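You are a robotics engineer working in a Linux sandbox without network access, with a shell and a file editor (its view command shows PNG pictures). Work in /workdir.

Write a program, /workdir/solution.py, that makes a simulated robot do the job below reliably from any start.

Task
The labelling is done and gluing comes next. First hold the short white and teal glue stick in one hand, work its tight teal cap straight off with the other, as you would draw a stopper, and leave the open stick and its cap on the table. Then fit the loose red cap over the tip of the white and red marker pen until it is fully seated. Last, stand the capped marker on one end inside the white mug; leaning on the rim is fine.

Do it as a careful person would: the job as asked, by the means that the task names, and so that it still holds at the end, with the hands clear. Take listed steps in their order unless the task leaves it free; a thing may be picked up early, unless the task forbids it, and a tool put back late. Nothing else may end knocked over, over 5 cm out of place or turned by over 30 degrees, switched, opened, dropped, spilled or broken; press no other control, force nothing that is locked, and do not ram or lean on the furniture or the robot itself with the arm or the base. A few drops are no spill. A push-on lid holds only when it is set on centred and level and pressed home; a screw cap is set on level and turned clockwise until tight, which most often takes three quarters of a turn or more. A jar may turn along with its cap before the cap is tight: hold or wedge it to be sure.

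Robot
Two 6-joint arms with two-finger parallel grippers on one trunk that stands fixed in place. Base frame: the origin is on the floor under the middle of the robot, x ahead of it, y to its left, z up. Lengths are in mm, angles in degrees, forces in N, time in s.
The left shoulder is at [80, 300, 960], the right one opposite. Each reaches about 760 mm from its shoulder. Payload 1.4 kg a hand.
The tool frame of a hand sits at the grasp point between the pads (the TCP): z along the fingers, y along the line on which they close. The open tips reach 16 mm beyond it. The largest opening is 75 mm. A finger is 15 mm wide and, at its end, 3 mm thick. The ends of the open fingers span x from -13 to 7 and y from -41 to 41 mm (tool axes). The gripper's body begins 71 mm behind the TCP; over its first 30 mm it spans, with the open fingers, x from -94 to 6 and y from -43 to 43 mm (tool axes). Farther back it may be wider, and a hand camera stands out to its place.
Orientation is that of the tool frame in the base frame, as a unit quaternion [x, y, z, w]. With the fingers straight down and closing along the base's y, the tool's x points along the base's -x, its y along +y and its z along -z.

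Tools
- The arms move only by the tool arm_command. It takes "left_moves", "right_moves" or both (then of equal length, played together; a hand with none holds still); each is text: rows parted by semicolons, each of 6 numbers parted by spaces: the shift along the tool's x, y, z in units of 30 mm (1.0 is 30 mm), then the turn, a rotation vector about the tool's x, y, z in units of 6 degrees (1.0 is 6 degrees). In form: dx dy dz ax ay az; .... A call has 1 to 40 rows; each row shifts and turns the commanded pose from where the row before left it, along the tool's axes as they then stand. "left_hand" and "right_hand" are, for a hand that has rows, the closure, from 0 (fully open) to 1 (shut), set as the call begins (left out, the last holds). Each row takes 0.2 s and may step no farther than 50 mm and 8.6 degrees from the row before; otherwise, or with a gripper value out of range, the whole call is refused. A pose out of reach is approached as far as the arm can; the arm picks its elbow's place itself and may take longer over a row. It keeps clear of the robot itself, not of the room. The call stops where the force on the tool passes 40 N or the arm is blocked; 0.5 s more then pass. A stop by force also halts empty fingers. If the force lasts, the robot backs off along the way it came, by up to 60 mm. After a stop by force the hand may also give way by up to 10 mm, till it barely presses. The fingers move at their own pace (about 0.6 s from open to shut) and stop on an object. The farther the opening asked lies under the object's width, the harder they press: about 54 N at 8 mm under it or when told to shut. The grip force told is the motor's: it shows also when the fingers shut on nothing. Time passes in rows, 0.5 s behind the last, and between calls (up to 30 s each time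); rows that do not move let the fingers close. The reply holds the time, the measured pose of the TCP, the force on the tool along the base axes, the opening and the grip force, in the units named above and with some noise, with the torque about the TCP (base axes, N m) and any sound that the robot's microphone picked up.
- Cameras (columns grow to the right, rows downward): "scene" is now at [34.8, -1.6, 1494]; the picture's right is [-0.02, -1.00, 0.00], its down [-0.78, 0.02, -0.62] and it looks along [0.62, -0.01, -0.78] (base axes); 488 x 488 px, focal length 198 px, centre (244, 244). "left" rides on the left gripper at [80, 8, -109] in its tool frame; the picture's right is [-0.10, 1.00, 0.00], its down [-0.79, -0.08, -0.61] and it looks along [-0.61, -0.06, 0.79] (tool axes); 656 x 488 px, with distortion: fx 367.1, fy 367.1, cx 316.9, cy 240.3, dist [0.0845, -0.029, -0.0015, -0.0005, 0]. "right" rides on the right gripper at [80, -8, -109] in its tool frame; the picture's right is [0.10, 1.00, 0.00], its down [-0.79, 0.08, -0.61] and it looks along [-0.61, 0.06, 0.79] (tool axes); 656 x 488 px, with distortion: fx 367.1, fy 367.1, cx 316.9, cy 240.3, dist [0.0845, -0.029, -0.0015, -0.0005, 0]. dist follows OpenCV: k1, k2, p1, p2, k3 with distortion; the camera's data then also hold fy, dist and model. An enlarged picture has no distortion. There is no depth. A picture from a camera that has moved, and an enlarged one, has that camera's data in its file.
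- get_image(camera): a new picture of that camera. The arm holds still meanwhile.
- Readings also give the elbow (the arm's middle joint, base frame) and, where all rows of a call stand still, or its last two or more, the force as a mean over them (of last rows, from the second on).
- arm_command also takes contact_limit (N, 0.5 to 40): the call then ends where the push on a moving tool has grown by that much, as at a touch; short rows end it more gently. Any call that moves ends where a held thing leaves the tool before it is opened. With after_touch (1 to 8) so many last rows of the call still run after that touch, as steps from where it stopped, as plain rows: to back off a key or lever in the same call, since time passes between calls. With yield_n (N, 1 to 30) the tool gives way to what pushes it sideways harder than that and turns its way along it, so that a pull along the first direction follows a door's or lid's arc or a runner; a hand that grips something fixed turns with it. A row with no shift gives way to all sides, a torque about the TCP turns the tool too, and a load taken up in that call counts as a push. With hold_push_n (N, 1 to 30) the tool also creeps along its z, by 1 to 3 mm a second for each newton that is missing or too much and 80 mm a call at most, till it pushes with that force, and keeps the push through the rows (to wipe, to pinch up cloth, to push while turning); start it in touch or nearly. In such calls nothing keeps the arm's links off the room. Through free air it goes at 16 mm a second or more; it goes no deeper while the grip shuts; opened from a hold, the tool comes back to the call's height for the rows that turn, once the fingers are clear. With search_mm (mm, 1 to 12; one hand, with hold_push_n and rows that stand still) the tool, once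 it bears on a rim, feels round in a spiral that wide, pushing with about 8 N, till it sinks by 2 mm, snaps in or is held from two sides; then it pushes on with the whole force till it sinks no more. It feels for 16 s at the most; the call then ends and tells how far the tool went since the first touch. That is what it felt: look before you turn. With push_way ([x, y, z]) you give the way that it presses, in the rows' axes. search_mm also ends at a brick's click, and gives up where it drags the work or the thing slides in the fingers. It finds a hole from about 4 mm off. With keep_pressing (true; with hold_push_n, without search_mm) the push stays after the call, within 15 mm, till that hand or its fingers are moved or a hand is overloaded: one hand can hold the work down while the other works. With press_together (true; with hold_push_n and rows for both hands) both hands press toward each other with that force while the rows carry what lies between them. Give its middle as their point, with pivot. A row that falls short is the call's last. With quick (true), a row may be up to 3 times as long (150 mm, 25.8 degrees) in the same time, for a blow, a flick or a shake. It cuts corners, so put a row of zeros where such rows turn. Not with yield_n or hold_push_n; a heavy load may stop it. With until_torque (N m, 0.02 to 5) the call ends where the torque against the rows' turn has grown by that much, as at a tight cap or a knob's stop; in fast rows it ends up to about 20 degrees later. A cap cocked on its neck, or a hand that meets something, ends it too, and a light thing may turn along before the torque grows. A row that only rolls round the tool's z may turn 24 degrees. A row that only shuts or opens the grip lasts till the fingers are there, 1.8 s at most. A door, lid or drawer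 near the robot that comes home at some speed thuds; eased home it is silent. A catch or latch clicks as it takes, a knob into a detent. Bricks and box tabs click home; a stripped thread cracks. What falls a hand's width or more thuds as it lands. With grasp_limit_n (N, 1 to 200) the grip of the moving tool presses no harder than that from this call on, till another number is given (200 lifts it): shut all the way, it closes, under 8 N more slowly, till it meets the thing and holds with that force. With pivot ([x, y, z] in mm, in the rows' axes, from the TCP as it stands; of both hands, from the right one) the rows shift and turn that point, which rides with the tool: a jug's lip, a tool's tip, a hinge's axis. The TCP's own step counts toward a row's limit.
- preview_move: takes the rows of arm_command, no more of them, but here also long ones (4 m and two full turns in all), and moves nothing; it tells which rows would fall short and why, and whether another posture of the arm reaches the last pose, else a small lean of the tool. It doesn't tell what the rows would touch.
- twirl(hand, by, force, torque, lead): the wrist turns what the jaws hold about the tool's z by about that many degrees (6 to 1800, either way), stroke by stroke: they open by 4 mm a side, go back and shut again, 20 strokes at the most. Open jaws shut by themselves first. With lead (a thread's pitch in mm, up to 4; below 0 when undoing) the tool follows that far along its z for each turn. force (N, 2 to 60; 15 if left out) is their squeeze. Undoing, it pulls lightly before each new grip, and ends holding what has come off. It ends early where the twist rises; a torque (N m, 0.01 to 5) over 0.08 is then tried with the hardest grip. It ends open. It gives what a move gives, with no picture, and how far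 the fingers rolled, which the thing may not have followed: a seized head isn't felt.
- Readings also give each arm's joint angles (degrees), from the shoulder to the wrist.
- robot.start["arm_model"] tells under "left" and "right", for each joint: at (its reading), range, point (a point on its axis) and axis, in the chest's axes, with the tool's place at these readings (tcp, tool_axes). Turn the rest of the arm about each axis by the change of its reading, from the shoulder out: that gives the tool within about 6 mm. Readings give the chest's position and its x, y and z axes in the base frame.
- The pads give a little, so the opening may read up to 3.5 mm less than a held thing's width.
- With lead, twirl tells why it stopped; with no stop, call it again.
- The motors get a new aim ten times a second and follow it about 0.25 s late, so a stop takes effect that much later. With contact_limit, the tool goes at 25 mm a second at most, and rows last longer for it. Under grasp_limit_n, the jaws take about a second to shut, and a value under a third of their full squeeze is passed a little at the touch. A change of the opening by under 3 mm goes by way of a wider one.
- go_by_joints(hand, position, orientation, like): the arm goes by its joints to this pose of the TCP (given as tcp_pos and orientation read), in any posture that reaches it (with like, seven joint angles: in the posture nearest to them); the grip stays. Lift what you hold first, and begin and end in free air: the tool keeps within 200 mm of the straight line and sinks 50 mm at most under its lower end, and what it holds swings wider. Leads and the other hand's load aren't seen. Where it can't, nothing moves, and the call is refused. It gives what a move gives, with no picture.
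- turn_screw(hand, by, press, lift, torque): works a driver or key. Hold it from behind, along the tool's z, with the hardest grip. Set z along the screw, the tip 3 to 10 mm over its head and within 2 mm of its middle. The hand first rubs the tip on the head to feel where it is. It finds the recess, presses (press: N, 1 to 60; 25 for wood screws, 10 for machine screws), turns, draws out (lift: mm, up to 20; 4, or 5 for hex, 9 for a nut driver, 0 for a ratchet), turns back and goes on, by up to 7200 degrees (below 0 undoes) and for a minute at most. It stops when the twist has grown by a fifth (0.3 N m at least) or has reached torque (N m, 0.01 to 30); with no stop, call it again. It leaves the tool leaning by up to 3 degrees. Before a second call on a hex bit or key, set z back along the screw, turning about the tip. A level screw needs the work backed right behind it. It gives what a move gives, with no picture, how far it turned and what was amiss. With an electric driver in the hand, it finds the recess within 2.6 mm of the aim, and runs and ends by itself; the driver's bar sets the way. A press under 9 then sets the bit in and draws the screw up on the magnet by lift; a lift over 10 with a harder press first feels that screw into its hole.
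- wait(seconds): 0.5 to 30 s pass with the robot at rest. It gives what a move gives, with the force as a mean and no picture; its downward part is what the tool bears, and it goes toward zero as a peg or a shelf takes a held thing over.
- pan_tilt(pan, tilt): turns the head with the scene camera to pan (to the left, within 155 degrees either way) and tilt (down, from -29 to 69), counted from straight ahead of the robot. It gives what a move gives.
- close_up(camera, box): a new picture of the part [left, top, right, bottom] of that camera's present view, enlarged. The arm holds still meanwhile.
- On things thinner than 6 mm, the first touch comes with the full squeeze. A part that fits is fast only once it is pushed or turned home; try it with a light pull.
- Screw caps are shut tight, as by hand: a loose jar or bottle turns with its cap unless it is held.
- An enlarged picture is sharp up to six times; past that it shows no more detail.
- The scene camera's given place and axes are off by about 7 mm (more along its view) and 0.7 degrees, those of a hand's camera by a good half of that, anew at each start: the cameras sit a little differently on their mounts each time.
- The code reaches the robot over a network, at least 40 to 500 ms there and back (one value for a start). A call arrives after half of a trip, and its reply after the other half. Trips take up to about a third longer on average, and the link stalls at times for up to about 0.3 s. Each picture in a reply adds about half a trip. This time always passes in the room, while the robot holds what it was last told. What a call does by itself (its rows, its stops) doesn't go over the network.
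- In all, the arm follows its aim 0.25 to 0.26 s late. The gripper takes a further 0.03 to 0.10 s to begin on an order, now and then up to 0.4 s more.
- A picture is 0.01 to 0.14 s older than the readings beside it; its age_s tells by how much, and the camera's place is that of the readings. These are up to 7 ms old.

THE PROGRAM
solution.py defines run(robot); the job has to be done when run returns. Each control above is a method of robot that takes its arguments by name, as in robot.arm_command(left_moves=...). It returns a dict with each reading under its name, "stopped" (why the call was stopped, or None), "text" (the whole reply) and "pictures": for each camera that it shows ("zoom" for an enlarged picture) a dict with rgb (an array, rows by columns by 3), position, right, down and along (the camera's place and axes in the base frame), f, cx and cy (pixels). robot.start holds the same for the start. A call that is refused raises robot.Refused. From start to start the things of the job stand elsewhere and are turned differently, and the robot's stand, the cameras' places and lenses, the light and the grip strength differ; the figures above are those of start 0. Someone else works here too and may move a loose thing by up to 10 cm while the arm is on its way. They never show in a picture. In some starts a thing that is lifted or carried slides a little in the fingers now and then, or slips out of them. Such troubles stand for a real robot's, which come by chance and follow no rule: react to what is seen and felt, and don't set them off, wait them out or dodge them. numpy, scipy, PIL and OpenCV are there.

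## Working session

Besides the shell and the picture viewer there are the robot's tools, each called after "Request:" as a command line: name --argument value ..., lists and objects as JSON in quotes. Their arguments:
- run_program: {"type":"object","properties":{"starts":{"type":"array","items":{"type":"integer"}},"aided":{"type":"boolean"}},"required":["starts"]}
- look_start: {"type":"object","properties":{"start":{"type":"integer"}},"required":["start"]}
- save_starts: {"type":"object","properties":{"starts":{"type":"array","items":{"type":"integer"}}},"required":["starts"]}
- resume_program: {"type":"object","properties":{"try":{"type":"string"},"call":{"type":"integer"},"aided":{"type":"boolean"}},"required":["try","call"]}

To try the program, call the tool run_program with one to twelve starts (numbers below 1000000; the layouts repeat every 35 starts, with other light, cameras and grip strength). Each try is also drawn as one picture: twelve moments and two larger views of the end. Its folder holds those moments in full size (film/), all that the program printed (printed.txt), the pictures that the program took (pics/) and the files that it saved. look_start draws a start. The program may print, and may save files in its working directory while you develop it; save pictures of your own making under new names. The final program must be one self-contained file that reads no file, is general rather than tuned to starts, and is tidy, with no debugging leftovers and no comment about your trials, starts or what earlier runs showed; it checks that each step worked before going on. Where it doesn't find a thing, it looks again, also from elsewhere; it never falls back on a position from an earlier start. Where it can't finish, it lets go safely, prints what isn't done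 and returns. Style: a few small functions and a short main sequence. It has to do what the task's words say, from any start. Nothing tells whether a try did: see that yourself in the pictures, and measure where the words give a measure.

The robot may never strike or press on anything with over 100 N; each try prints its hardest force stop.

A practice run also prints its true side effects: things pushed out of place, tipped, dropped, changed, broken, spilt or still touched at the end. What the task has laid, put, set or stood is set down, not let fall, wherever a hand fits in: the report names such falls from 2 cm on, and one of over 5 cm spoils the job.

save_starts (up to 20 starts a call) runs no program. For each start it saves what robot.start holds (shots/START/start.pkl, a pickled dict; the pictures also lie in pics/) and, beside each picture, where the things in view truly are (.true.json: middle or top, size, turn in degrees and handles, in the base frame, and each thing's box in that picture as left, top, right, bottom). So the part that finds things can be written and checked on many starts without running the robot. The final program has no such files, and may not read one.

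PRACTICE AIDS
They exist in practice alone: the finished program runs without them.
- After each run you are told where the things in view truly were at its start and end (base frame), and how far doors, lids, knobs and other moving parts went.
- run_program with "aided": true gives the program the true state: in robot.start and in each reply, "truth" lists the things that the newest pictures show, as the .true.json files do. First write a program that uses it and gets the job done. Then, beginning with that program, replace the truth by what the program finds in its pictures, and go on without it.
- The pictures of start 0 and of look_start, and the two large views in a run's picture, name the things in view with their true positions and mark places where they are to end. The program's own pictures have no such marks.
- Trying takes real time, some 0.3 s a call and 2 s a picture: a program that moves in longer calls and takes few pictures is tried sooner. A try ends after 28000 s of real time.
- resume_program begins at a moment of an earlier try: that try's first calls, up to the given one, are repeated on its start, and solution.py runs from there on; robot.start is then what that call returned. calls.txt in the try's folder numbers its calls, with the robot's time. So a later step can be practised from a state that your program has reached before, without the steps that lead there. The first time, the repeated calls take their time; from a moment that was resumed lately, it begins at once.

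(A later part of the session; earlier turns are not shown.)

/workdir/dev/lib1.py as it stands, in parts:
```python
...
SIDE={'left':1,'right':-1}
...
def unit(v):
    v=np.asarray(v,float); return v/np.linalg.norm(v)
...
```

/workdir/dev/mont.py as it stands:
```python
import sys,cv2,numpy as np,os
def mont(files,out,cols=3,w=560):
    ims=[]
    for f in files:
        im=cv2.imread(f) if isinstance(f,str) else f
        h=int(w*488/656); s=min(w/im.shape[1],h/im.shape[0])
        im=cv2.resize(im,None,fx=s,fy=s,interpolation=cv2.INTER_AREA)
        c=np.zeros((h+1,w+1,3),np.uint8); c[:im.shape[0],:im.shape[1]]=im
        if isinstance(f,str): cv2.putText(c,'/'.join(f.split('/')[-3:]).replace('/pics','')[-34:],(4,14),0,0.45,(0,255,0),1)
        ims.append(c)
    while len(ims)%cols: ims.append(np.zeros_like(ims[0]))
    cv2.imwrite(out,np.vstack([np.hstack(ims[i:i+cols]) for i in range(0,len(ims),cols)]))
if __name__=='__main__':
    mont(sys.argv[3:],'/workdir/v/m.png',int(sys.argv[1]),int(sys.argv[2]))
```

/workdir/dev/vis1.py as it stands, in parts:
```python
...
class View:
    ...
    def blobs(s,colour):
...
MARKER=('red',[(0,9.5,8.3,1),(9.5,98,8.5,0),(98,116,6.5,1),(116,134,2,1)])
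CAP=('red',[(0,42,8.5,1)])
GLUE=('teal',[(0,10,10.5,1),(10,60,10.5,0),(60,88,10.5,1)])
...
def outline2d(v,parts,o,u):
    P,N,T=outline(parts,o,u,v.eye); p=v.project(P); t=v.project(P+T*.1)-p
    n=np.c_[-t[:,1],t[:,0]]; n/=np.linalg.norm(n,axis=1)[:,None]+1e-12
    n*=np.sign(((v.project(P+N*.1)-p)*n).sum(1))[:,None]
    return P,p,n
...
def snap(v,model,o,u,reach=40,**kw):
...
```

View /workdir/v/m.png

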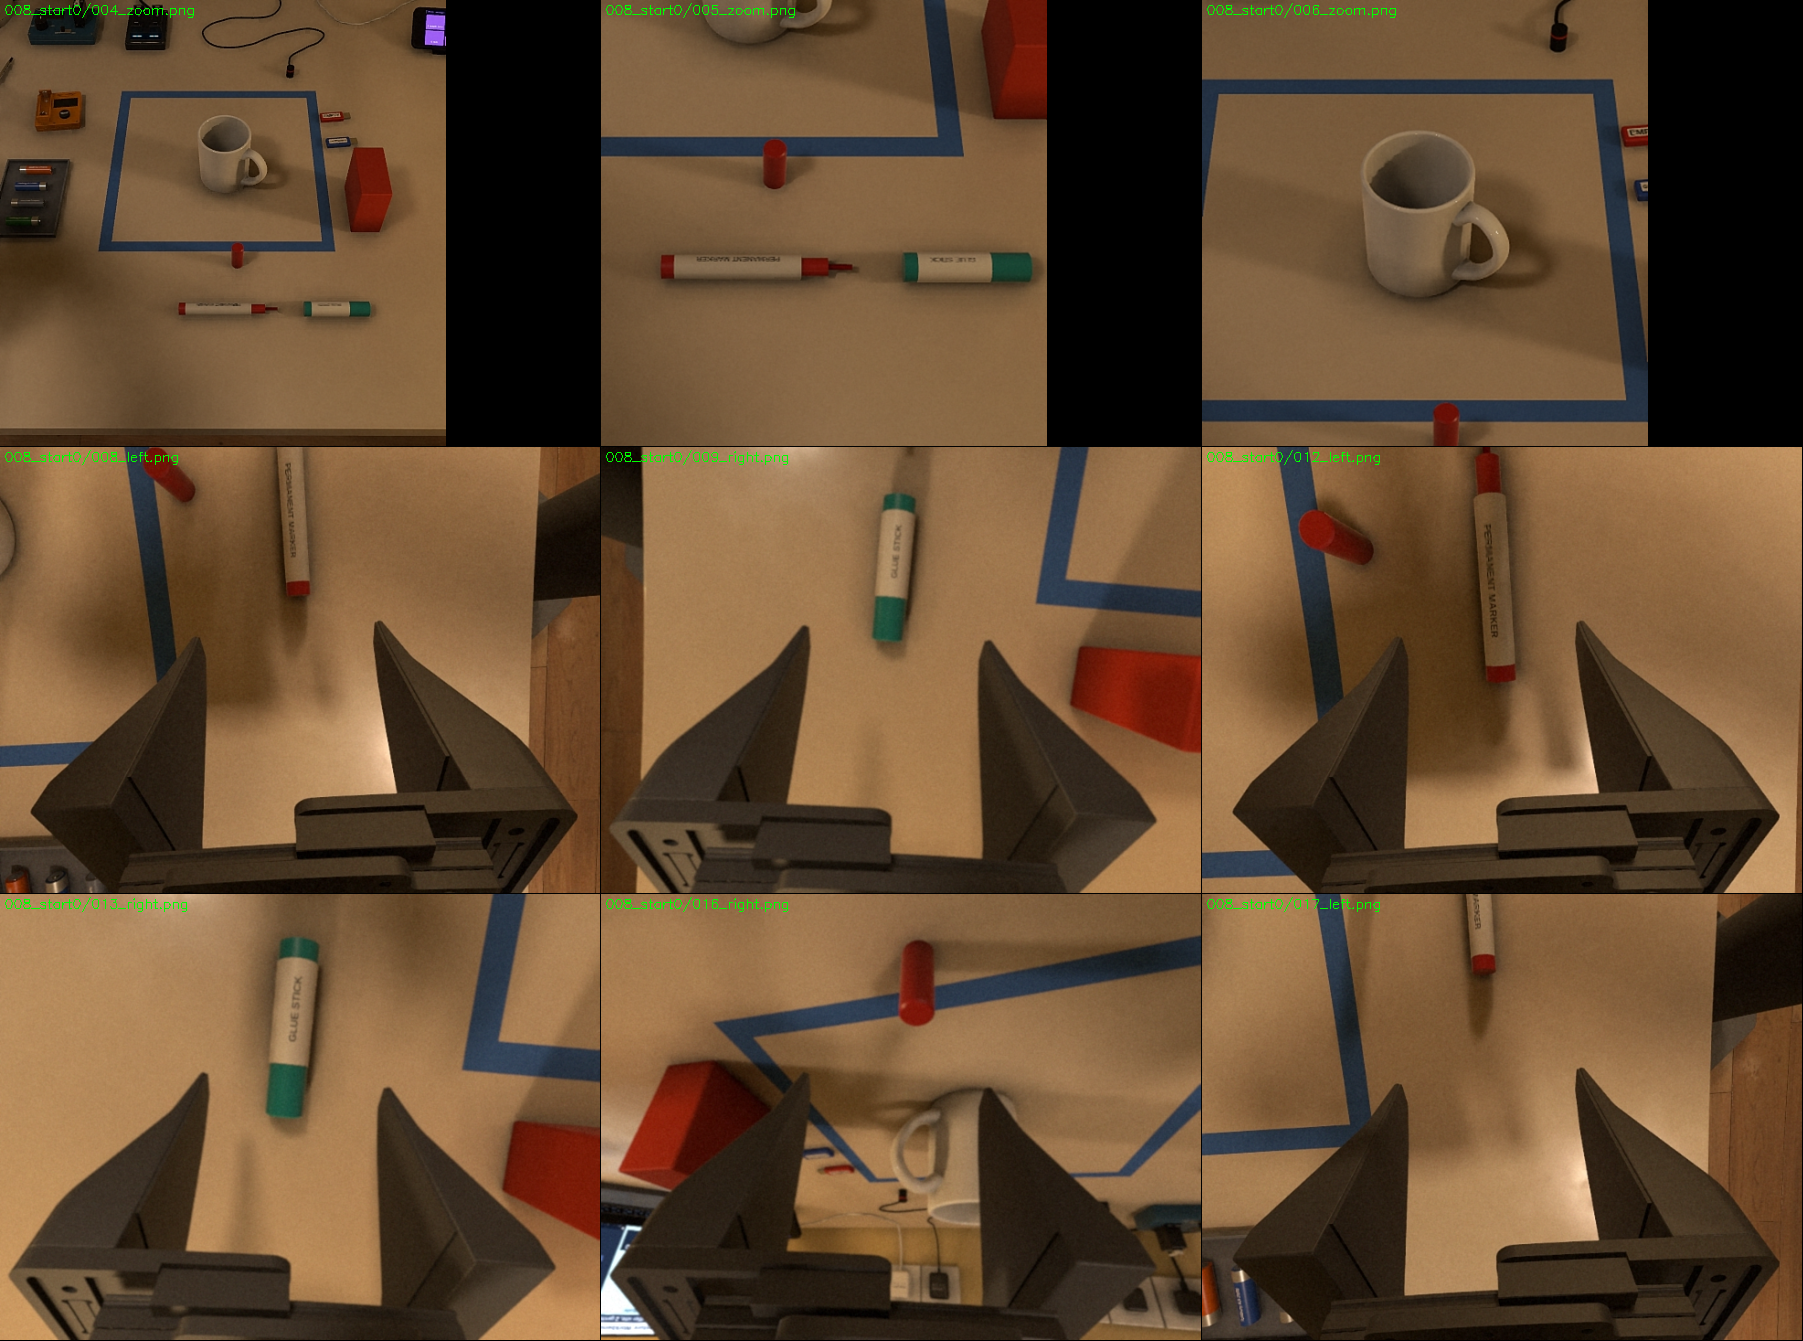

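```bash
cd /workdir && python3 dev/c2.py
```

```text
start 0 [431.   3. 758.] ['glue stick', 'marker pen', 'mug', 'marker pen cap', 'glue stick cap', 'obstacle block', 'rechargeable cell', 'rechargeable cell', 'cell tray', 'rechargeable cell', 'blue usb stick', 'rechargeable cell', 'red usb stick', 'robot charging connector', 'cell tester', 'scale']
   2 marker [ 0.31 -7.87 -2.07] [ 0. -1. -0.] expl 0.99 cover 1.00 rms 0.46 [0.67 0.13 1.22] 0.04s
   2 glue [ 10.36 -12.29 -21.52] [-0.02 -1.    0.05] expl 0.86 cover 0.82 rms 0.69 [1.39 0.56 2.55] 0.02s
   2 cap [ 14.83  -8.82 -26.4 ] [0.01 0.   1.  ] expl 1.00 cover 1.00 rms 0.15 [4.64 0.19 6.97] 0.02s
  cal left [-1.    1.25  0.25] [  80.97    7.54 -109.44]
   6 marker [ 0.82  0.06 -4.48] [-0.02 -1.    0.04] expl 1.00 cover 0.95 rms 0.63 [0.07 0.08 0.2 ] 0.03s
   6 cap [  1.67  -2.97 -11.67] [ 0.04 -0.01  1.  ] expl 0.87 cover 0.87 rms 0.43 [0.84 0.44 1.67] 0.01s
  cal right [ 2.25 -1.25  1.5 ] [  79.26   -9.32 -108.37]
   7 glue [ 1.94  0.43 -4.99] [-0.01 -1.   -0.02] expl 0.63 cover 0.56 rms 0.35 [0.07 0.06 0.32] 0.03s
  cal right [-0.25 -2.5   1.5 ] [  82.04   -8.38 -108.78]
   8 cap [6.79 7.37 0.27] [-0.03 -0.01  1.  ] expl 1.00 cover 1.00 rms 0.25 [0.65 0.13 0.71] 0.01s
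start 2 [431. 103. 758.] ['glue stick', 'marker pen', 'mug', 'marker pen cap', 'glue stick cap', 'obstacle block', 'rechargeable cell', 'rechargeable cell', 'cell tray', 'rechargeable cell', 'blue usb stick', 'rechargeable cell', 'red usb stick', 'cell tester', 'scale']
   2 marker [-8.16 11.2  -7.73] [ 0. -1.  0.] expl 1.00 cover 0.99 rms 0.49 [1.19 0.39 2.23] 0.03s
   2 glue [ -3.83  11.63 -15.7 ] [ 0.04 -1.   -0.04] expl 0.82 cover 0.75 rms 0.61 [1.28 0.13 2.36] 0.02s
   2 cap [ 14.55  17.4  -45.82] [ 0.03 -0.    1.  ] expl 1.00 cover 1.00 rms 0.17 [4.8  1.05 7.39] 0.01s
  cal left [-1.5  1.  -4. ] [  80.71    7.44 -109.78]
   6 marker [-0.18 -3.05 -4.  ] [-0.05 -0.99  0.09] expl 0.92 cover 0.95 rms 0.43 [0.09 0.11 0.27] 0.03s
   6 cap [-0.97 -9.19 -5.77] [ 0. -0.  1.] expl 0.96 cover 1.00 rms 0.43 [0.65 0.46 1.33] 0.01s
  cal right [ 0.75  1.75 -0.75] [  78.64   -8.79 -108.53]
   7 glue [-2.48  6.62 13.42] [ 0.02 -1.   -0.08] expl 0.62 cover 0.60 rms 0.28 [0.06 0.06 0.26] 0.02s
  cal right [ 0.   -0.75  1.  ] [  79.91   -7.56 -109.89]
8 cap None
start 3 [481.  53. 758.] ['glue stick', 'marker pen', 'mug', 'marker pen cap', 'glue stick cap', 'obstacle block', 'rechargeable cell', 'rechargeable cell', 'cell tray', 'rechargeable cell', 'blue usb stick', 'rechargeable cell', 'red usb stick', 'test button', 'cell tester', 'scale']
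   2 marker [ 0.66 -8.21  7.93] [ 0.   -1.   -0.03] expl 1.00 cover 1.00 rms 0.48 [0.93 0.2  1.48] 0.03s
   2 glue [ 4.93 -9.9  -3.75] [-0.01 -1.   -0.01] expl 0.78 cover 0.80 rms 0.63 [1.34 0.31 2.1 ] 0.02s
   2 cap [ 15.26  -8.42 -15.5 ] [ 0.01 -0.    1.  ] expl 1.00 cover 1.00 rms 0.16 [4.94 0.3  6.65] 0.01s
  cal left [0.25 2.   3.25] [  80.01    7.33 -110.08]
   6 marker [ 0.13  1.33 -3.46] [-0.02 -1.    0.07] expl 1.00 cover 0.93 rms 0.65 [0.08 0.09 0.19] 0.03s
   6 cap [  2.45  -3.09 -17.52] [ 0.12 -0.01  0.99] expl 0.96 cover 1.00 rms 0.50 [0.72 0.38 1.44] 0.01s
  cal right [ 4.5  -2.25  0.5 ] [  78.35   -7.89 -108.72]
   7 glue [ 2.63 -0.99  1.76] [-0.03 -1.   -0.04] expl 0.63 cover 0.60 rms 0.30 [0.07 0.06 0.28] 0.02s
  cal right [ 3.  0. -3.] [  79.57   -9.28 -105.32]
   8 cap [-32.93 -20.02 -39.58] [0.15 0.04 0.99] expl 1.00 cover 1.00 rms 0.16 [0.64 0.06 1.62] 0.01s
start 7 [531.  53. 758.] ['glue stick', 'marker pen', 'mug', 'glue stick cap', 'marker pen cap', 'obstacle block', 'rechargeable cell', 'rechargeable cell', 'cell tray', 'rechargeable cell', 'blue usb stick', 'rechargeable cell', 'red usb stick', 'cell tester', 'scale']
   2 marker [ 1.51  3.93 10.01] [-0.03 -1.    0.03] expl 1.00 cover 0.98 rms 0.47 [1.06 0.16 1.51] 0.03s
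   2 glue [ 8.16  3.51 -2.19] [-0.01 -1.   -0.  ] expl 0.77 cover 0.79 rms 0.59 [1.63 0.29 2.3 ] 0.02s
   2 cap [ 20.25   6.1  -15.25] [-0.   -0.01  1.  ] expl 1.00 cover 1.00 rms 0.13 [5.19 0.4  6.33] 0.01s
  cal left [-4.5 -1.  -0.5] [  80.73    8.5  -109.23]
   6 marker [ 0.27 -0.75 -4.84] [ 0.01 -0.99  0.11] expl 0.84 cover 0.83 rms 0.25 [0.08 0.13 0.34] 0.03s
   6 cap [  4.96  -2.17 -11.29] [ 0.06 -0.01  1.  ] expl 0.93 cover 0.99 rms 0.54 [0.82 0.47 1.61] 0.01s
  cal right [1.5 3.5 6. ] [  80.21   -8.6  -108.4 ]
   7 glue [-4.64  8.75  6.74] [ 0.07 -1.   -0.03] expl 0.56 cover 0.63 rms 0.29 [0.06 0.07 0.31] 0.02s
  cal right [ 0.5  -2.75  8.5 ] [  81.47   -6.35 -109.88]
   8 cap [-19.72  -9.11  -7.64] [-0.   -0.02  1.  ] expl 0.14 cover 0.07 rms 0.81 [ 9.28  8.54 28.77] 0.01s
start 9 [481. 153. 758.] ['glue stick', 'marker pen', 'mug', 'glue stick cap', 'marker pen cap', 'obstacle block', 'rechargeable cell', 'rechargeable cell', 'cell tray', 'rechargeable cell', 'blue usb stick', 'rechargeable cell', 'red usb stick', 'cell tester', 'scale']
   2 marker [ 1.43  0.82 -8.45] [ 0.   -1.   -0.01] expl 0.99 cover 0.98 rms 0.51 [1.91 0.71 3.11] 0.03s
   2 glue [-0.03  0.88 -7.22] [ 0.04 -1.   -0.04] expl 0.83 cover 0.86 rms 0.73 [1.28 0.34 2.04] 0.02s
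   2 cap [ 16.21   4.78 -31.32] [ 0.02 -0.    1.  ] expl 1.00 cover 1.00 rms 0.17 [5.01 1.33 6.87] 0.01s
  cal left [-2.75 -0.25  6.  ] [  80.36    7.07 -109.59]
   6 marker [-0.1  -0.87 -6.7 ] [-0.01 -1.    0.07] expl 0.85 cover 0.88 rms 0.23 [0.07 0.11 0.28] 0.03s
   6 cap [  2.65  -2.89 -11.59] [ 0.03 -0.03  1.  ] expl 0.94 cover 0.97 rms 0.46 [0.64 0.37 1.27] 0.01s
  cal right [-5.5  -0.25 10.25] [  78.72   -8.67 -108.82]
   7 glue [1.08 0.52 3.21] [-0.01 -1.   -0.06] expl 0.62 cover 0.56 rms 0.37 [0.06 0.06 0.25] 0.02s
  cal right [-5.25  2.5   6.75] [  78.53  -10.01 -105.62]
   8 cap [ 0.38  1.61 -1.05] [ 0.04 -0.01  1.  ] expl 0.88 cover 0.70 rms 0.26 [1.62 1.   3.47] 0.01s
start 11 [381.  53. 758.] ['glue stick', 'marker pen', 'mug', 'marker pen cap', 'glue stick cap', 'obstacle block', 'rechargeable cell', 'rechargeable cell', 'cell tray', 'rechargeable cell', 'blue usb stick', 'rechargeable cell', 'red usb stick', 'robot charging connector', 'cell tester', 'scale']
   2 marker [ 0.55 -6.87  4.12] [ 0.03 -1.   -0.06] expl 1.00 cover 0.99 rms 0.61 [0.62 0.18 1.29] 0.03s
   2 glue [ 7.67 -8.95 -9.6 ] [ 0.02 -1.    0.  ] expl 0.83 cover 0.79 rms 0.68 [0.97 0.3  2.  ] 0.02s
   2 cap [ 25.67  -4.81 -40.03] [0.04 0.01 1.  ] expl 1.00 cover 1.00 rms 0.23 [4.71 0.38 7.83] 0.01s
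  cal left [0.75 4.5  3.  ] [  80.74    7.63 -109.41]
   6 marker [ 0.01  3.84 -3.65] [ 0.06 -1.    0.05] expl 1.00 cover 0.95 rms 0.61 [0.06 0.09 0.21] 0.03s
   6 cap [  9.54   7.03 -20.85] [ 0.14 -0.01  0.99] expl 0.96 cover 0.99 rms 0.47 [0.79 0.29 1.44] 0.01s
  cal right [ 0.75 -3.25 -2.25] [  79.72   -8.88 -108.18]
   7 glue [-0.55  1.09  4.9 ] [ 0.   -1.   -0.05] expl 0.63 cover 0.66 rms 0.34 [0.07 0.06 0.28] 0.02s
  cal right [-0.5  -3.75 -1.75] [  81.29   -8.47 -109.12]
   8 cap [ 0.67  0.02 -2.94] [ 0.01 -0.01  1.  ] expl 1.00 cover 1.00 rms 0.15 [0.57 0.15 0.68] 0.01s
```

View /workdir/v/m.png

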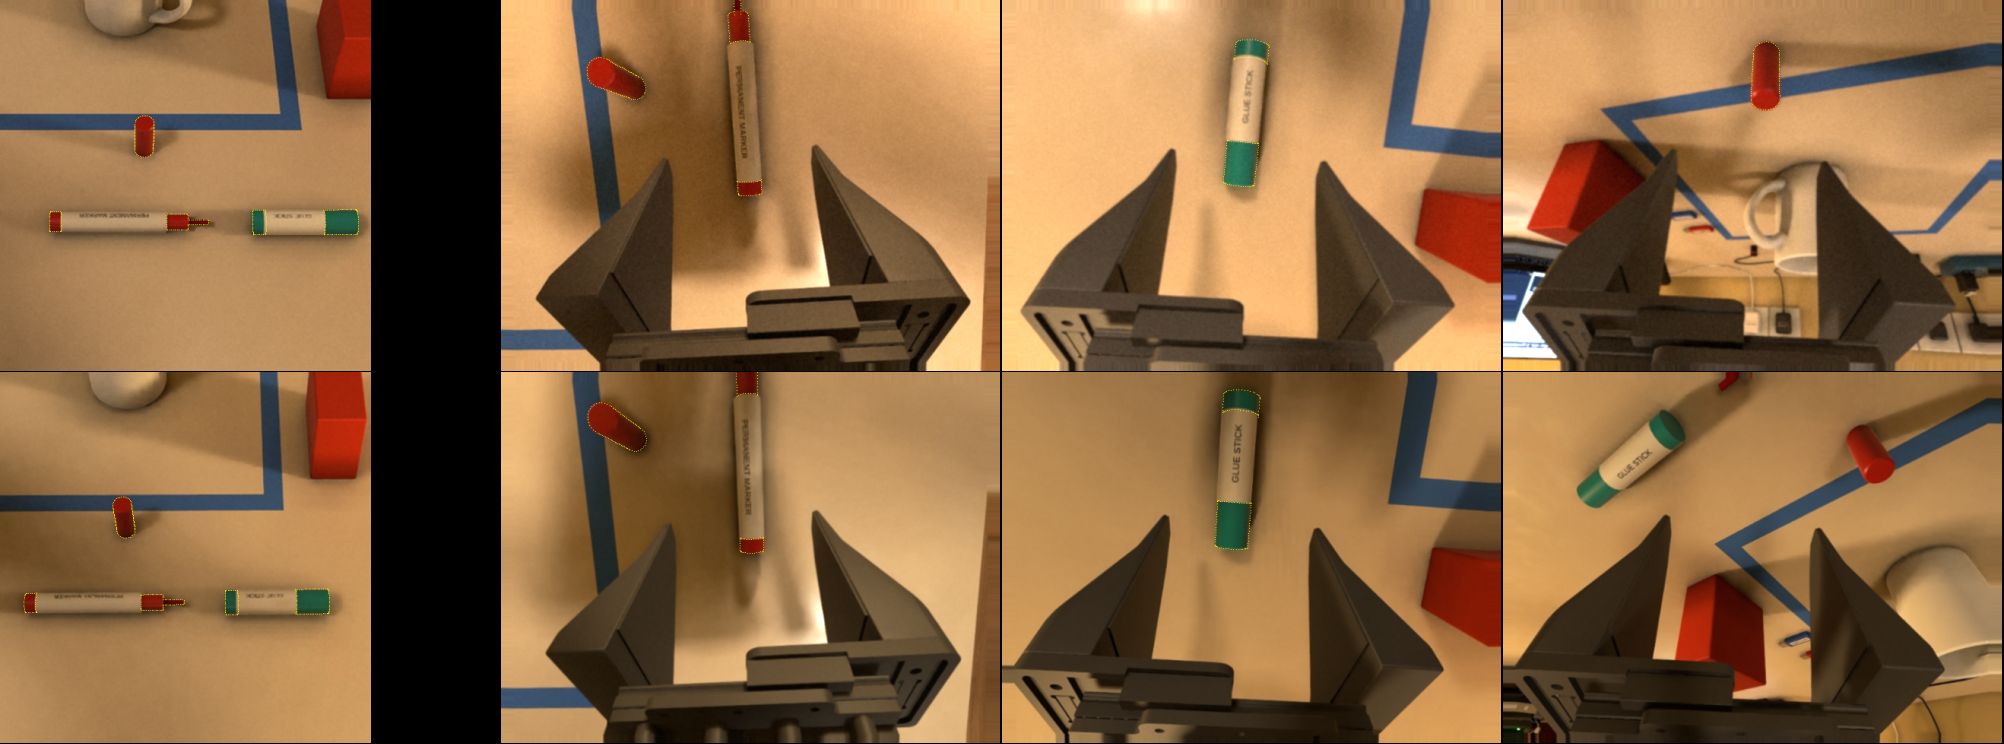

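```bash
cd /workdir && cat > dev/c3.py <<'EOF'
exec(open('dev/lib1.py').read()); exec(open('dev/vis1.py').read())
import json
LOG,P=pickle.load(open(f'runs/008_start0/log.pkl','rb'))
for t in P[8][2]['truth'][:6]: print(t)
out=[]
for s in range(37):
    st=pickle.load(open(f'shots/{s}/start.pkl','rb'))
    for h in SIDE:
        v=View(st['pictures'][h]); R=Rot.from_quat(st[h+'_orientation']).as_matrix()
        out.append(R.T@v.axes)
for k in (0,1):
    r=Rot.from_matrix(np.array(out[k::2])); m=r.mean(); print(m.as_matrix().round(4).tolist(),np.degrees((r*m.inv()).as_rotvec()).std(0))
EOF
python3 dev/c3.py
```

```text
{'name': 'glue stick', 'centre': [430.0, -141.0, 760.0], 'size': [21.0, 21.0, 82.0], 'yaw': 0.0, 'tilt': 90, 'foot_top_z': [750.0, 771.0]}
{'name': 'marker pen', 'centre': [431.0, 3.0, 758.0], 'size': [17.0, 17.0, 134.0], 'yaw': 0.0, 'tilt': 90, 'foot_top_z': [748.0, 768.0]}
{'name': 'mug', 'centre': [667.0, -6.0, 797.0], 'size': [116.0, 78.0, 95.0], 'yaw': -126.0, 'tilt': 0, 'foot_top_z': [750.0, 845.0], 'handles': [[635.0, -49.0, 805.0]]}
{'name': 'marker pen cap', 'centre': [510.0, -10.0, 771.0], 'size': [17.0, 17.0, 42.0], 'yaw': -90.0, 'tilt': 0, 'foot_top_z': [750.0, 792.0]}
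{'name': 'glue stick cap', 'centre': [430.0, -174.0, 760.0], 'size': [21.0, 21.0, 28.0], 'yaw': 0.0, 'tilt': 90, 'foot_top_z': [750.0, 771.0]}
{'name': 'obstacle block', 'centre': [610.0, -202.0, 795.0], 'size': [90.0, 44.0, 90.0], 'yaw': 0.0, 'tilt': 0, 'foot_top_z': [750.0, 840.0]}
[[-0.0977, -0.7871, -0.609], [0.9952, -0.0771, -0.06], [0.0003, -0.612, 0.7909]] [0.08 0.06 0.07]
[[0.0979, -0.7871, -0.6091], [0.9952, 0.0772, 0.0601], [-0.0003, -0.612, 0.7908]] [0.07 0.07 0.07]
```

```bash
cd /workdir && cat > dev/c4.py <<'EOF'
exec(open('dev/lib1.py').read()); exec(open('dev/vis1.py').read())
import json
from scipy.optimize import least_squares
data={'marker':[],'glue':[],'cap':[]}
for s in (0,2,3,7,9,11,12,13,16,24,29):
    LOG,P=pickle.load(open(f'runs/008_start{s}/log.pkl','rb'))
    T={t['name']:t for t in json.load(open(f'shots/{s}/pics/000_scene.true.json'))['things']}
    m=np.array(T['marker pen']['centre'])
    for i in (2,5,6,7,8):
        cam,pic,L=P[i]; v=View(pic)
        for name,model,o,u in (('marker',MARKER,m+[0,67,0],-Y),('glue',GLUE,m+[-1,-103,2],-Y),('cap',CAP,m+[79,-13,-8],Z)):
            if (i,name) not in [(2,'marker'),(2,'glue'),(2,'cap'),(6,'marker'),(6,'cap'),(5,'glue'),(7,'glue'),(8,'cap')]: continue
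            f=snap(v,model,o,u,reach=45)
            if f is None or f['cover']<.5: continue
            tree=cKDTree(outline2d(v,model[1],f['o'],f['u'])[1])
            B=[b for b in v.blobs(model[0]) if np.median(tree.query(b['p'])[0])<4]
            dp=np.vstack([b['p'] for b in B]); dn=np.vstack([b['n'] for b in B]); H,W=v.rgb.shape[:2]; k=(dp>14).all(1)&(dp<[W-15,H-15]).all(1)
            data[name].append((cam,v,dp[k],dn[k],f['o'],f['u'],o))
def resid(v,parts,o,u,dp,dn,bias):
    P,p,n=outline2d(v,parts,o,u); j=cKDTree(np.c_[p,3*n]).query(np.c_[dp,3*dn])[1]
    r=((dp-p[j])*n[j]).sum(1)-bias
    q=(P[j]-v.eye)@v.axes; G=(np.c_[n[j],-(n[j]*q[:,:2]).sum(1)/q[:,2]]*v.f/q[:,2:])@v.axes.T
    return r,np.c_[G,np.cross(P[j]-o,G)]
mk={'marker':(lambda x:[(0,x[0],x[1],1),(x[0],x[2],8.5,0),(x[2],x[3],x[4],1),(x[3],134,x[5],1)],[9.5,8.3,98,116,6.5,2]),
    'glue':(lambda x:[(0,x[0],x[1],1),(x[0],x[2],x[4],0),(x[2],88,x[3],1)],[10,10.5,60,10.5,10.5]),
    'cap':(lambda x:[(0,x[0],8.5,1)],[42])}
for name,(f,x) in mk.items():
    x=np.array(x+[0.,0.]); D=[list(d) for d in data[name]]
    for it in range(15):
        A=np.eye(len(x))*5;b=0;tot=[]
        for d in D:
            cam,v,dp,dn,o,u,_=d; bi=-1 if cam=='scene' else -2
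            for k in range(3):
                r,J=resid(v,f(x),o,u,dp,dn,x[bi]); w=1/(1+r**2)
                H=np.linalg.inv(J.T@(J*w[:,None])+np.eye(6)*1e-3); e=H@J.T@(w*r); o=o+e[:3]; u=Rot.from_rotvec(e[3:]).apply(u)
            d[4:6]=o,u
            r,J=resid(v,f(x),o,u,dp,dn,x[bi]); w=1/(1+r**2); tot.append(np.median(abs(r)))
            K=np.array([np.clip((r-resid(v,f(x+e),o,u,dp,dn,(x+e)[bi])[0])/.02,-6,6) for e in np.eye(len(x))*.02]).T
            K=K-J@H@J.T@(K*w[:,None]); A=A+K.T@(K*w[:,None]); b=b+K.T@(w*r)
        x=x+np.linalg.solve(A,b)
    print(name,x,np.mean(tot).round(3))
    print('  scene depth error',np.array([(d[4]-d[6])@unit(d[6]-d[1].eye) for d in D if d[0]=='scene']))
EOF
time python3 dev/c4.py
```

```text
marker [  9.18   8.23  98.39 117.05   6.16   1.91  -0.08  -0.12] 0.102
  scene depth error [ 5.13  9.94 -3.62 -1.81  8.6  -0.78 -5.5   8.96  3.13 -5.74  9.75]
glue [ 8.62  9.67 59.74 10.41 10.09  0.07 -0.17] 0.4
  scene depth error [21.66  9.63  2.69  3.82  6.51  8.25  9.57  2.69 31.34 -7.38 35.43]
cap [43.18 -1.26 -1.67] 0.168
  scene depth error [-69.62 -54.8  -81.73 -80.97 -68.96 -53.11 -67.39 -66.58 -72.79 -69.09 -68.25]
real	0m10.221s
user	0m13.346s
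sys	0m0.313s
```

```bash
cd /workdir && cat >> dev/c4.py <<'EOF'
    ims=globals().setdefault('ims',[])
    for d in D[:4]:
        cam,v,dp,dn,o,u,_=d; p=outline2d(v,f(x),o,u)[1]; c=(dp.min(0)+dp.max(0))/2; h=(dp.max(0)-dp.min(0)).max()/2+8; k=300/h
        im=cv2.warpAffine(np.clip(v.rgb[...,::-1]*1.5,0,255).astype(np.uint8),np.array([[k,0,300-k*c[0]],[0,k,300-k*c[1]]]),(600,600),flags=cv2.INTER_CUBIC)
        for a in (dp-c)*k+300: cv2.circle(im,tuple(a.round().astype(int)),0,(255,255,255),-1)
        for a in (p[::2]-c)*k+300: cv2.circle(im,tuple(a.round().astype(int)),1,(0,255,255),-1)
        ims.append(im)
cv2.imwrite('v/m.png',np.vstack([np.hstack(ims[4:7]),np.hstack(ims[8:11])]))
EOF
sed -i "s/'cap':(lambda x:\[(0,x\[0\],8.5,1)\],\[42\])/'cap':(lambda x:[(0,42,x[0],1)],[8.5])/; s/A=np.eye(len(x))\*5;/A=np.diag([5]*(len(x)-2)+[1e6]*2);/" dev/c4.py; python3 dev/c4.py
```

```text
marker [  9.03   8.16  98.56 116.85   6.3    1.78   0.    -0.  ] 0.154
  scene depth error [ 5.95 10.89 -2.71 -0.91 10.03 -0.25 -4.75  9.49  4.44 -4.84 10.74]
glue [ 8.83  9.75 59.97 10.5  10.35 -0.01  0.01] 0.455
  scene depth error [23.03 10.5   3.96  4.85  7.07  9.3  11.23  3.13 32.65 -6.7  36.57]
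cap [ 7.97 -0.   -0.  ] 0.18
  scene depth error [-19.51  -1.57 -31.08 -29.37 -16.57  -1.1  -18.56 -13.63 -20.97 -21.04 -15.11]
```

View /workdir/v/m.png

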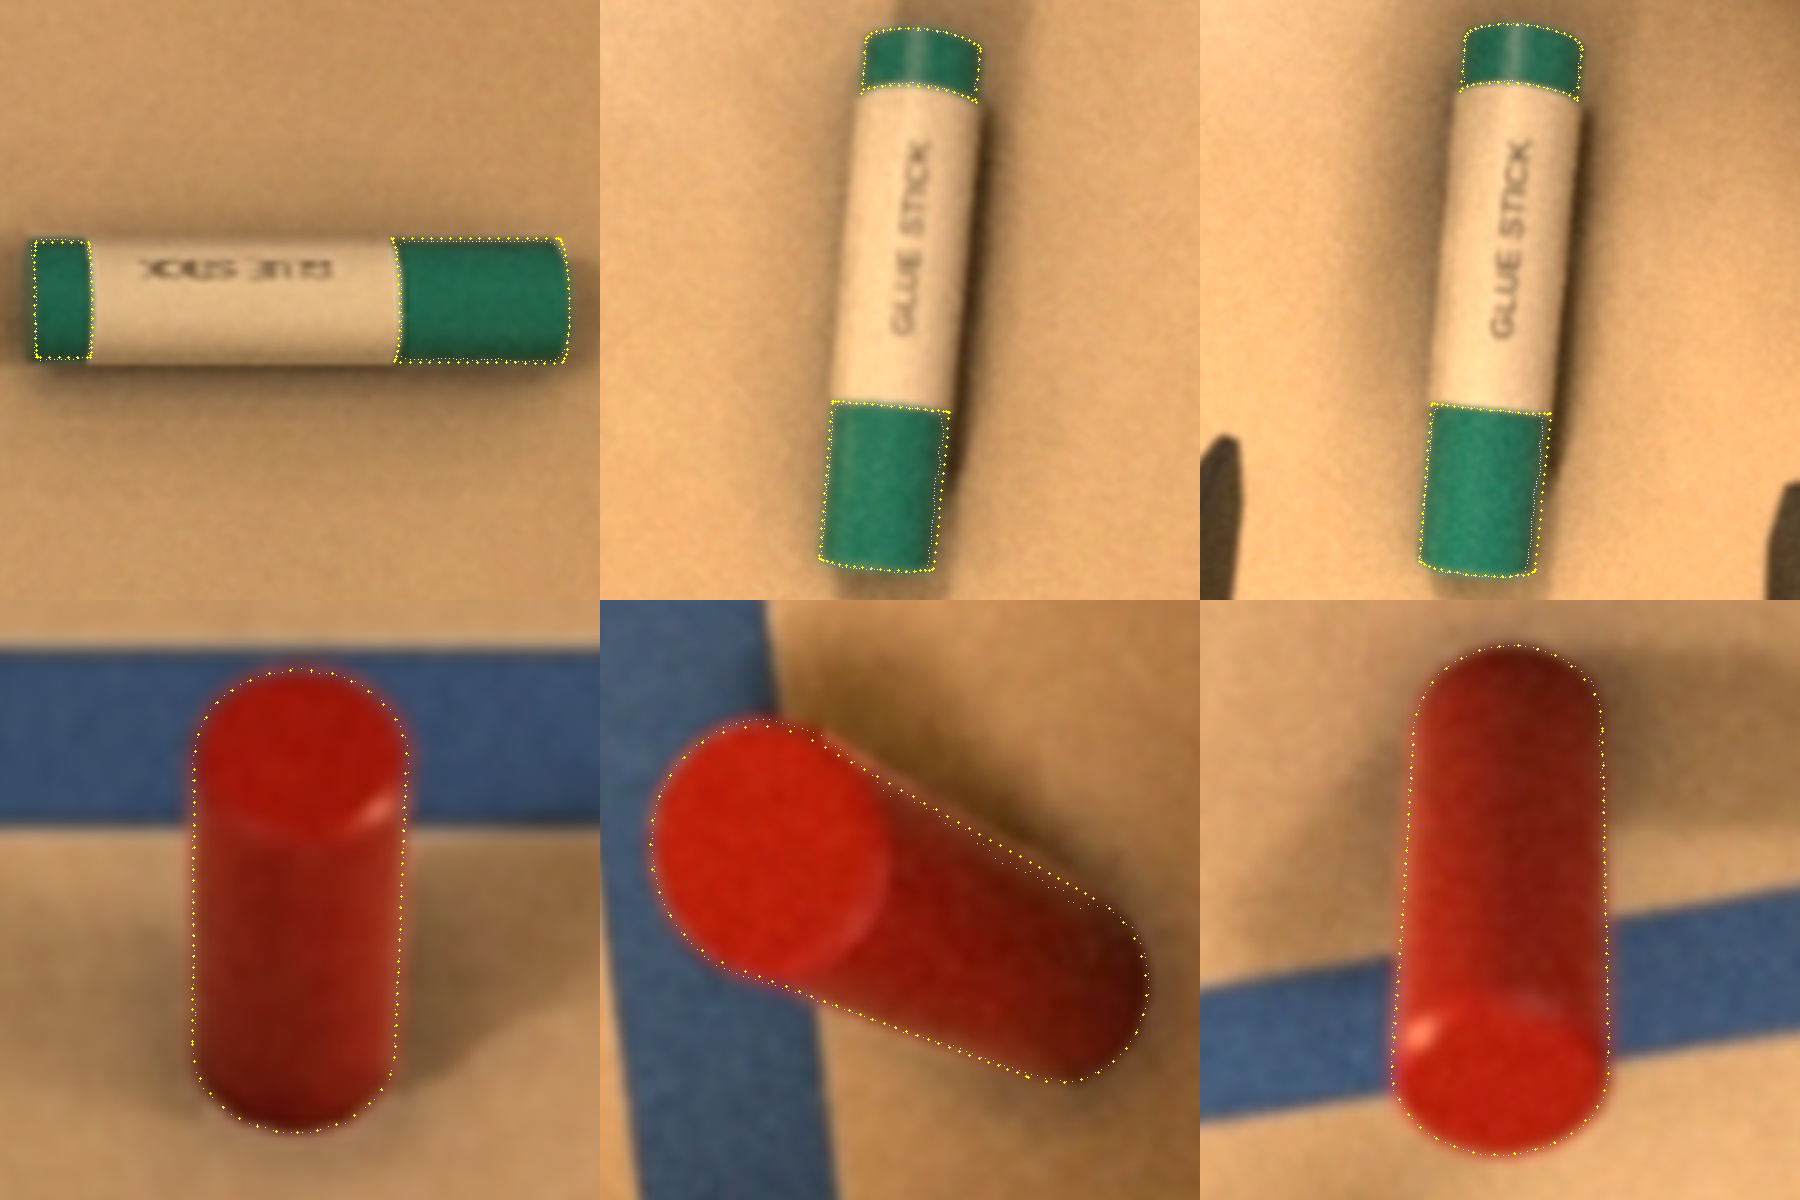

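```bash
cd /workdir && sed -i "s/^GLUE=.*/GLUE=('teal',[(0,10,10.1,1),(10,60,10.5,0),(60,88,9.8,1)])/" dev/vis1.py && sed -i "s/\[10,10.5,60,10.5,10.5\]/[10,10.1,60,9.8,10.5]/" dev/c4.py && python3 dev/c4.py; cat dev/t2.py
```

```text
marker [  9.03   8.16  98.56 116.85   6.3    1.78   0.    -0.  ] 0.154
  scene depth error [ 5.95 10.89 -2.71 -0.91 10.03 -0.25 -4.75  9.49  4.44 -4.84 10.74]
glue [10.   10.1  60.    9.8  10.54 -0.02  0.  ] 0.303
  scene depth error [ 15.23   3.77  -3.38  -5.13   5.41   2.17  -1.24   0.82  24.31 -13.94  27.74]
cap [ 7.97 -0.   -0.  ] 0.18
  scene depth error [-19.51  -1.57 -31.08 -29.37 -16.57  -1.1  -18.56 -13.63 -20.97 -21.04 -15.11]
def run(robot):
    g=Rig(robot); T=g.truth(); N=('glue stick','glue stick cap')
    robot.pan_tilt(pan=0,tilt=58); g.pic('scene')
    c=np.array(T['glue stick cap']['centre'])
    RR=hold(Y,30); RL=hold(-Y,30,20)
    g.move(right=(c+[0,0,70],RR),left=([450,200,900],RL),tag='above')
    g.move(right=(c+[0,0,30],RR),right_hand=1-45/75,tag='near')
    for z in range(24,-8,-3):
        g.move(right=(c+[0,0,z],RR),tag='down',still=3)
    g.pic('right'); g.zoom(c,60)
    g.move(right=(c+[0,0,9],RR),tag='up',still=3)
    g.grip('right',0); g.show(*N)
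    g.pic('right')
    g.shift('right',[0,0,60],tag='lift'); g.show(*N)
    g.move(right=([450,-25,860],hold(Y,30,20)),left=([450,100,860],RL),tag='meet'); g.show(*N)
    b=np.array(g.truth()['glue stick']['centre'])+[0,22,5]
    g.move(left=(b,RL),tag='meet',left_hand=0.3); g.show(*N)
    g.pic('right'); g.pic('left'); g.zoom([450,0,860],130)
    g.grip('left',0); g.show(*N)
    g.pic('left')
    for i in range(14):
        g.move(left=(g.cmd['left'][0]+[0,3,0],RL),right=(g.cmd['right'][0]-[0,3,0],g.cmd['right'][1]),tag='pull',still=3,step=2); g.show(*N)
        if g.last['stopped']: break
    g.pic('right'); g.pic('left'); g.zoom([450,0,860],130)
    g.dump()
```

```bash
cd /workdir && python3 - <<'EOF'
s=open('dev/c4.py').read()
s=s.replace("np.clip((r-resid(v,f(x+e),o,u,dp,dn,(x+e)[bi])[0])/.02,-6,6) for e in np.eye(len(x))*.02]).T","(r-resid(v,f(x+e),o,u,dp,dn,(x+e)[bi])[0])/.002 for e in np.eye(len(x))*.002]).T; K[abs(K)>5]=0")
s=s.replace("[10,10.1,60,9.8,10.5]","[10.13,10.13,60.13,9.83,10.53]")
s=s.replace("np.hstack(ims[8:11])","np.hstack(ims[0:3])")
open('dev/c4.py','w').write(s)
EOF
python3 dev/c4.py
```

```text
marker [  9.06   8.16  98.4  117.06   6.12   1.85   0.    -0.  ] 0.098
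  scene depth error [ 5.18 10.75 -3.37 -1.45 10.54 -0.46 -5.25 10.18  2.46 -4.76  8.35]
glue [10.13 10.13 60.12  9.83 10.58 -0.02  0.  ] 0.275
  scene depth error [ 12.25   8.01  -2.26  -4.53   7.09   4.01   1.63   2.79  24.17 -11.2   27.76]
cap [ 8.16 -0.   -0.  ] 0.181
  scene depth error [ -2.09  16.35 -13.18 -10.98   1.84  16.22  -1.61   4.75  -2.86  -4.1    3.11]
```

View /workdir/v/m.png

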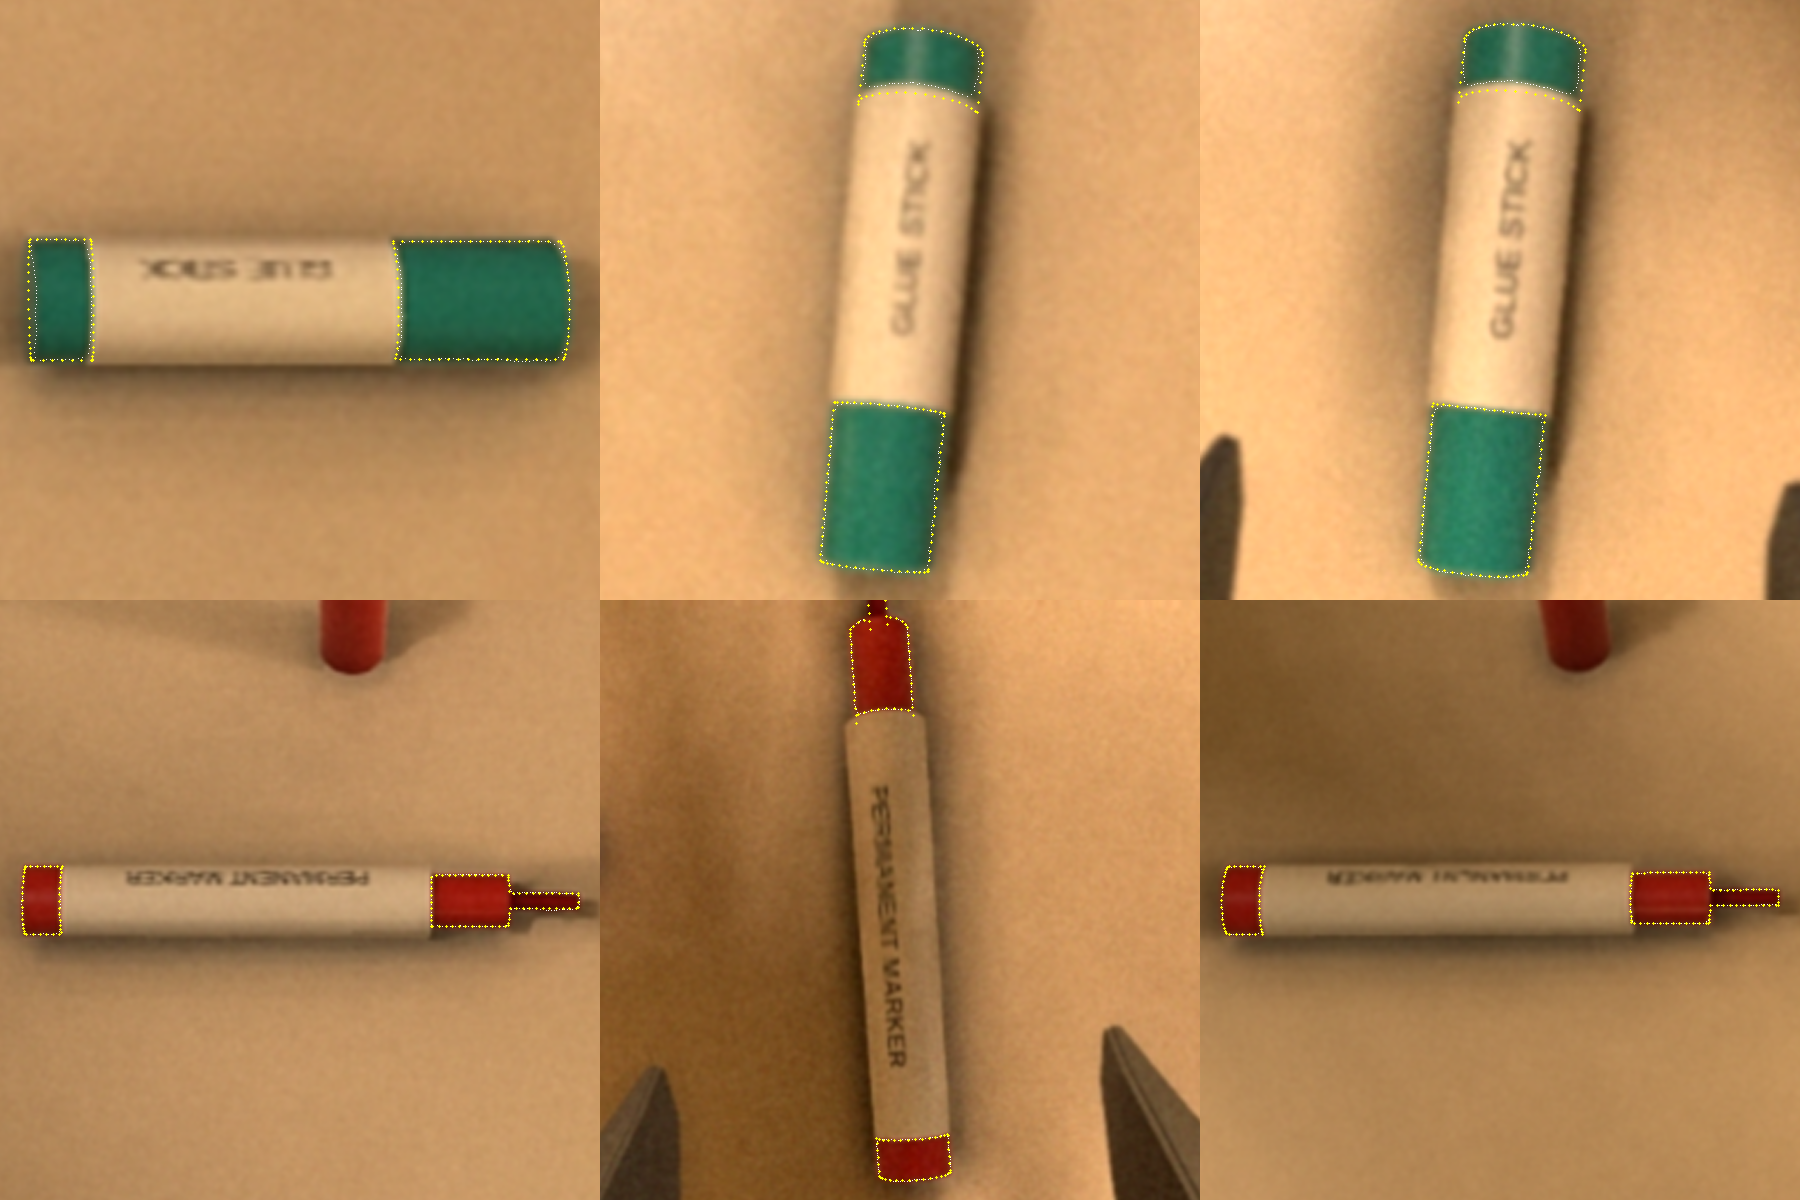

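```bash
cd /workdir && sed -i "s/^GLUE=.*/GLUE=('teal',[(0,8.2,10.1,1),(8.2,60,10.5,0),(60,88,9.9,1)])/; s/^MARKER=.*/MARKER=('red',[(0,9,8.16,1),(9,98.4,8.5,0),(98.4,117,6.12,1),(117,134,1.85,1)])/; s/^CAP=.*/CAP=('red',[(0,42,8.16,1)])/" dev/vis1.py && sed -i "s/\[10.13,10.13,60.13,9.83,10.53\]/[8.23,10.13,60.13,9.93,10.53]/; s/f\['cover'\]<.5/f['cover']<.8/" dev/c4.py && python3 dev/c4.py
```

```text
marker [  9.06   8.16  98.4  117.06   6.11   1.85   0.    -0.  ] 0.099
  scene depth error [ 5.19 10.73 -3.36 -1.43 10.43 -0.38 -5.23  9.99  2.56 -4.78  8.45]
glue [ 8.87  9.76 60.23  9.8   9.39  0.   -0.  ] 0.165
  scene depth error [20.09  8.04  1.45  2.29  8.43  7.    8.    2.32 28.86 -8.75 32.81]
cap [ 7.97 -0.   -0.  ] 0.183
  scene depth error [-16.74   1.29 -28.3  -26.42 -13.65   1.66 -15.89 -10.7  -18.07 -18.32 -12.22]
```

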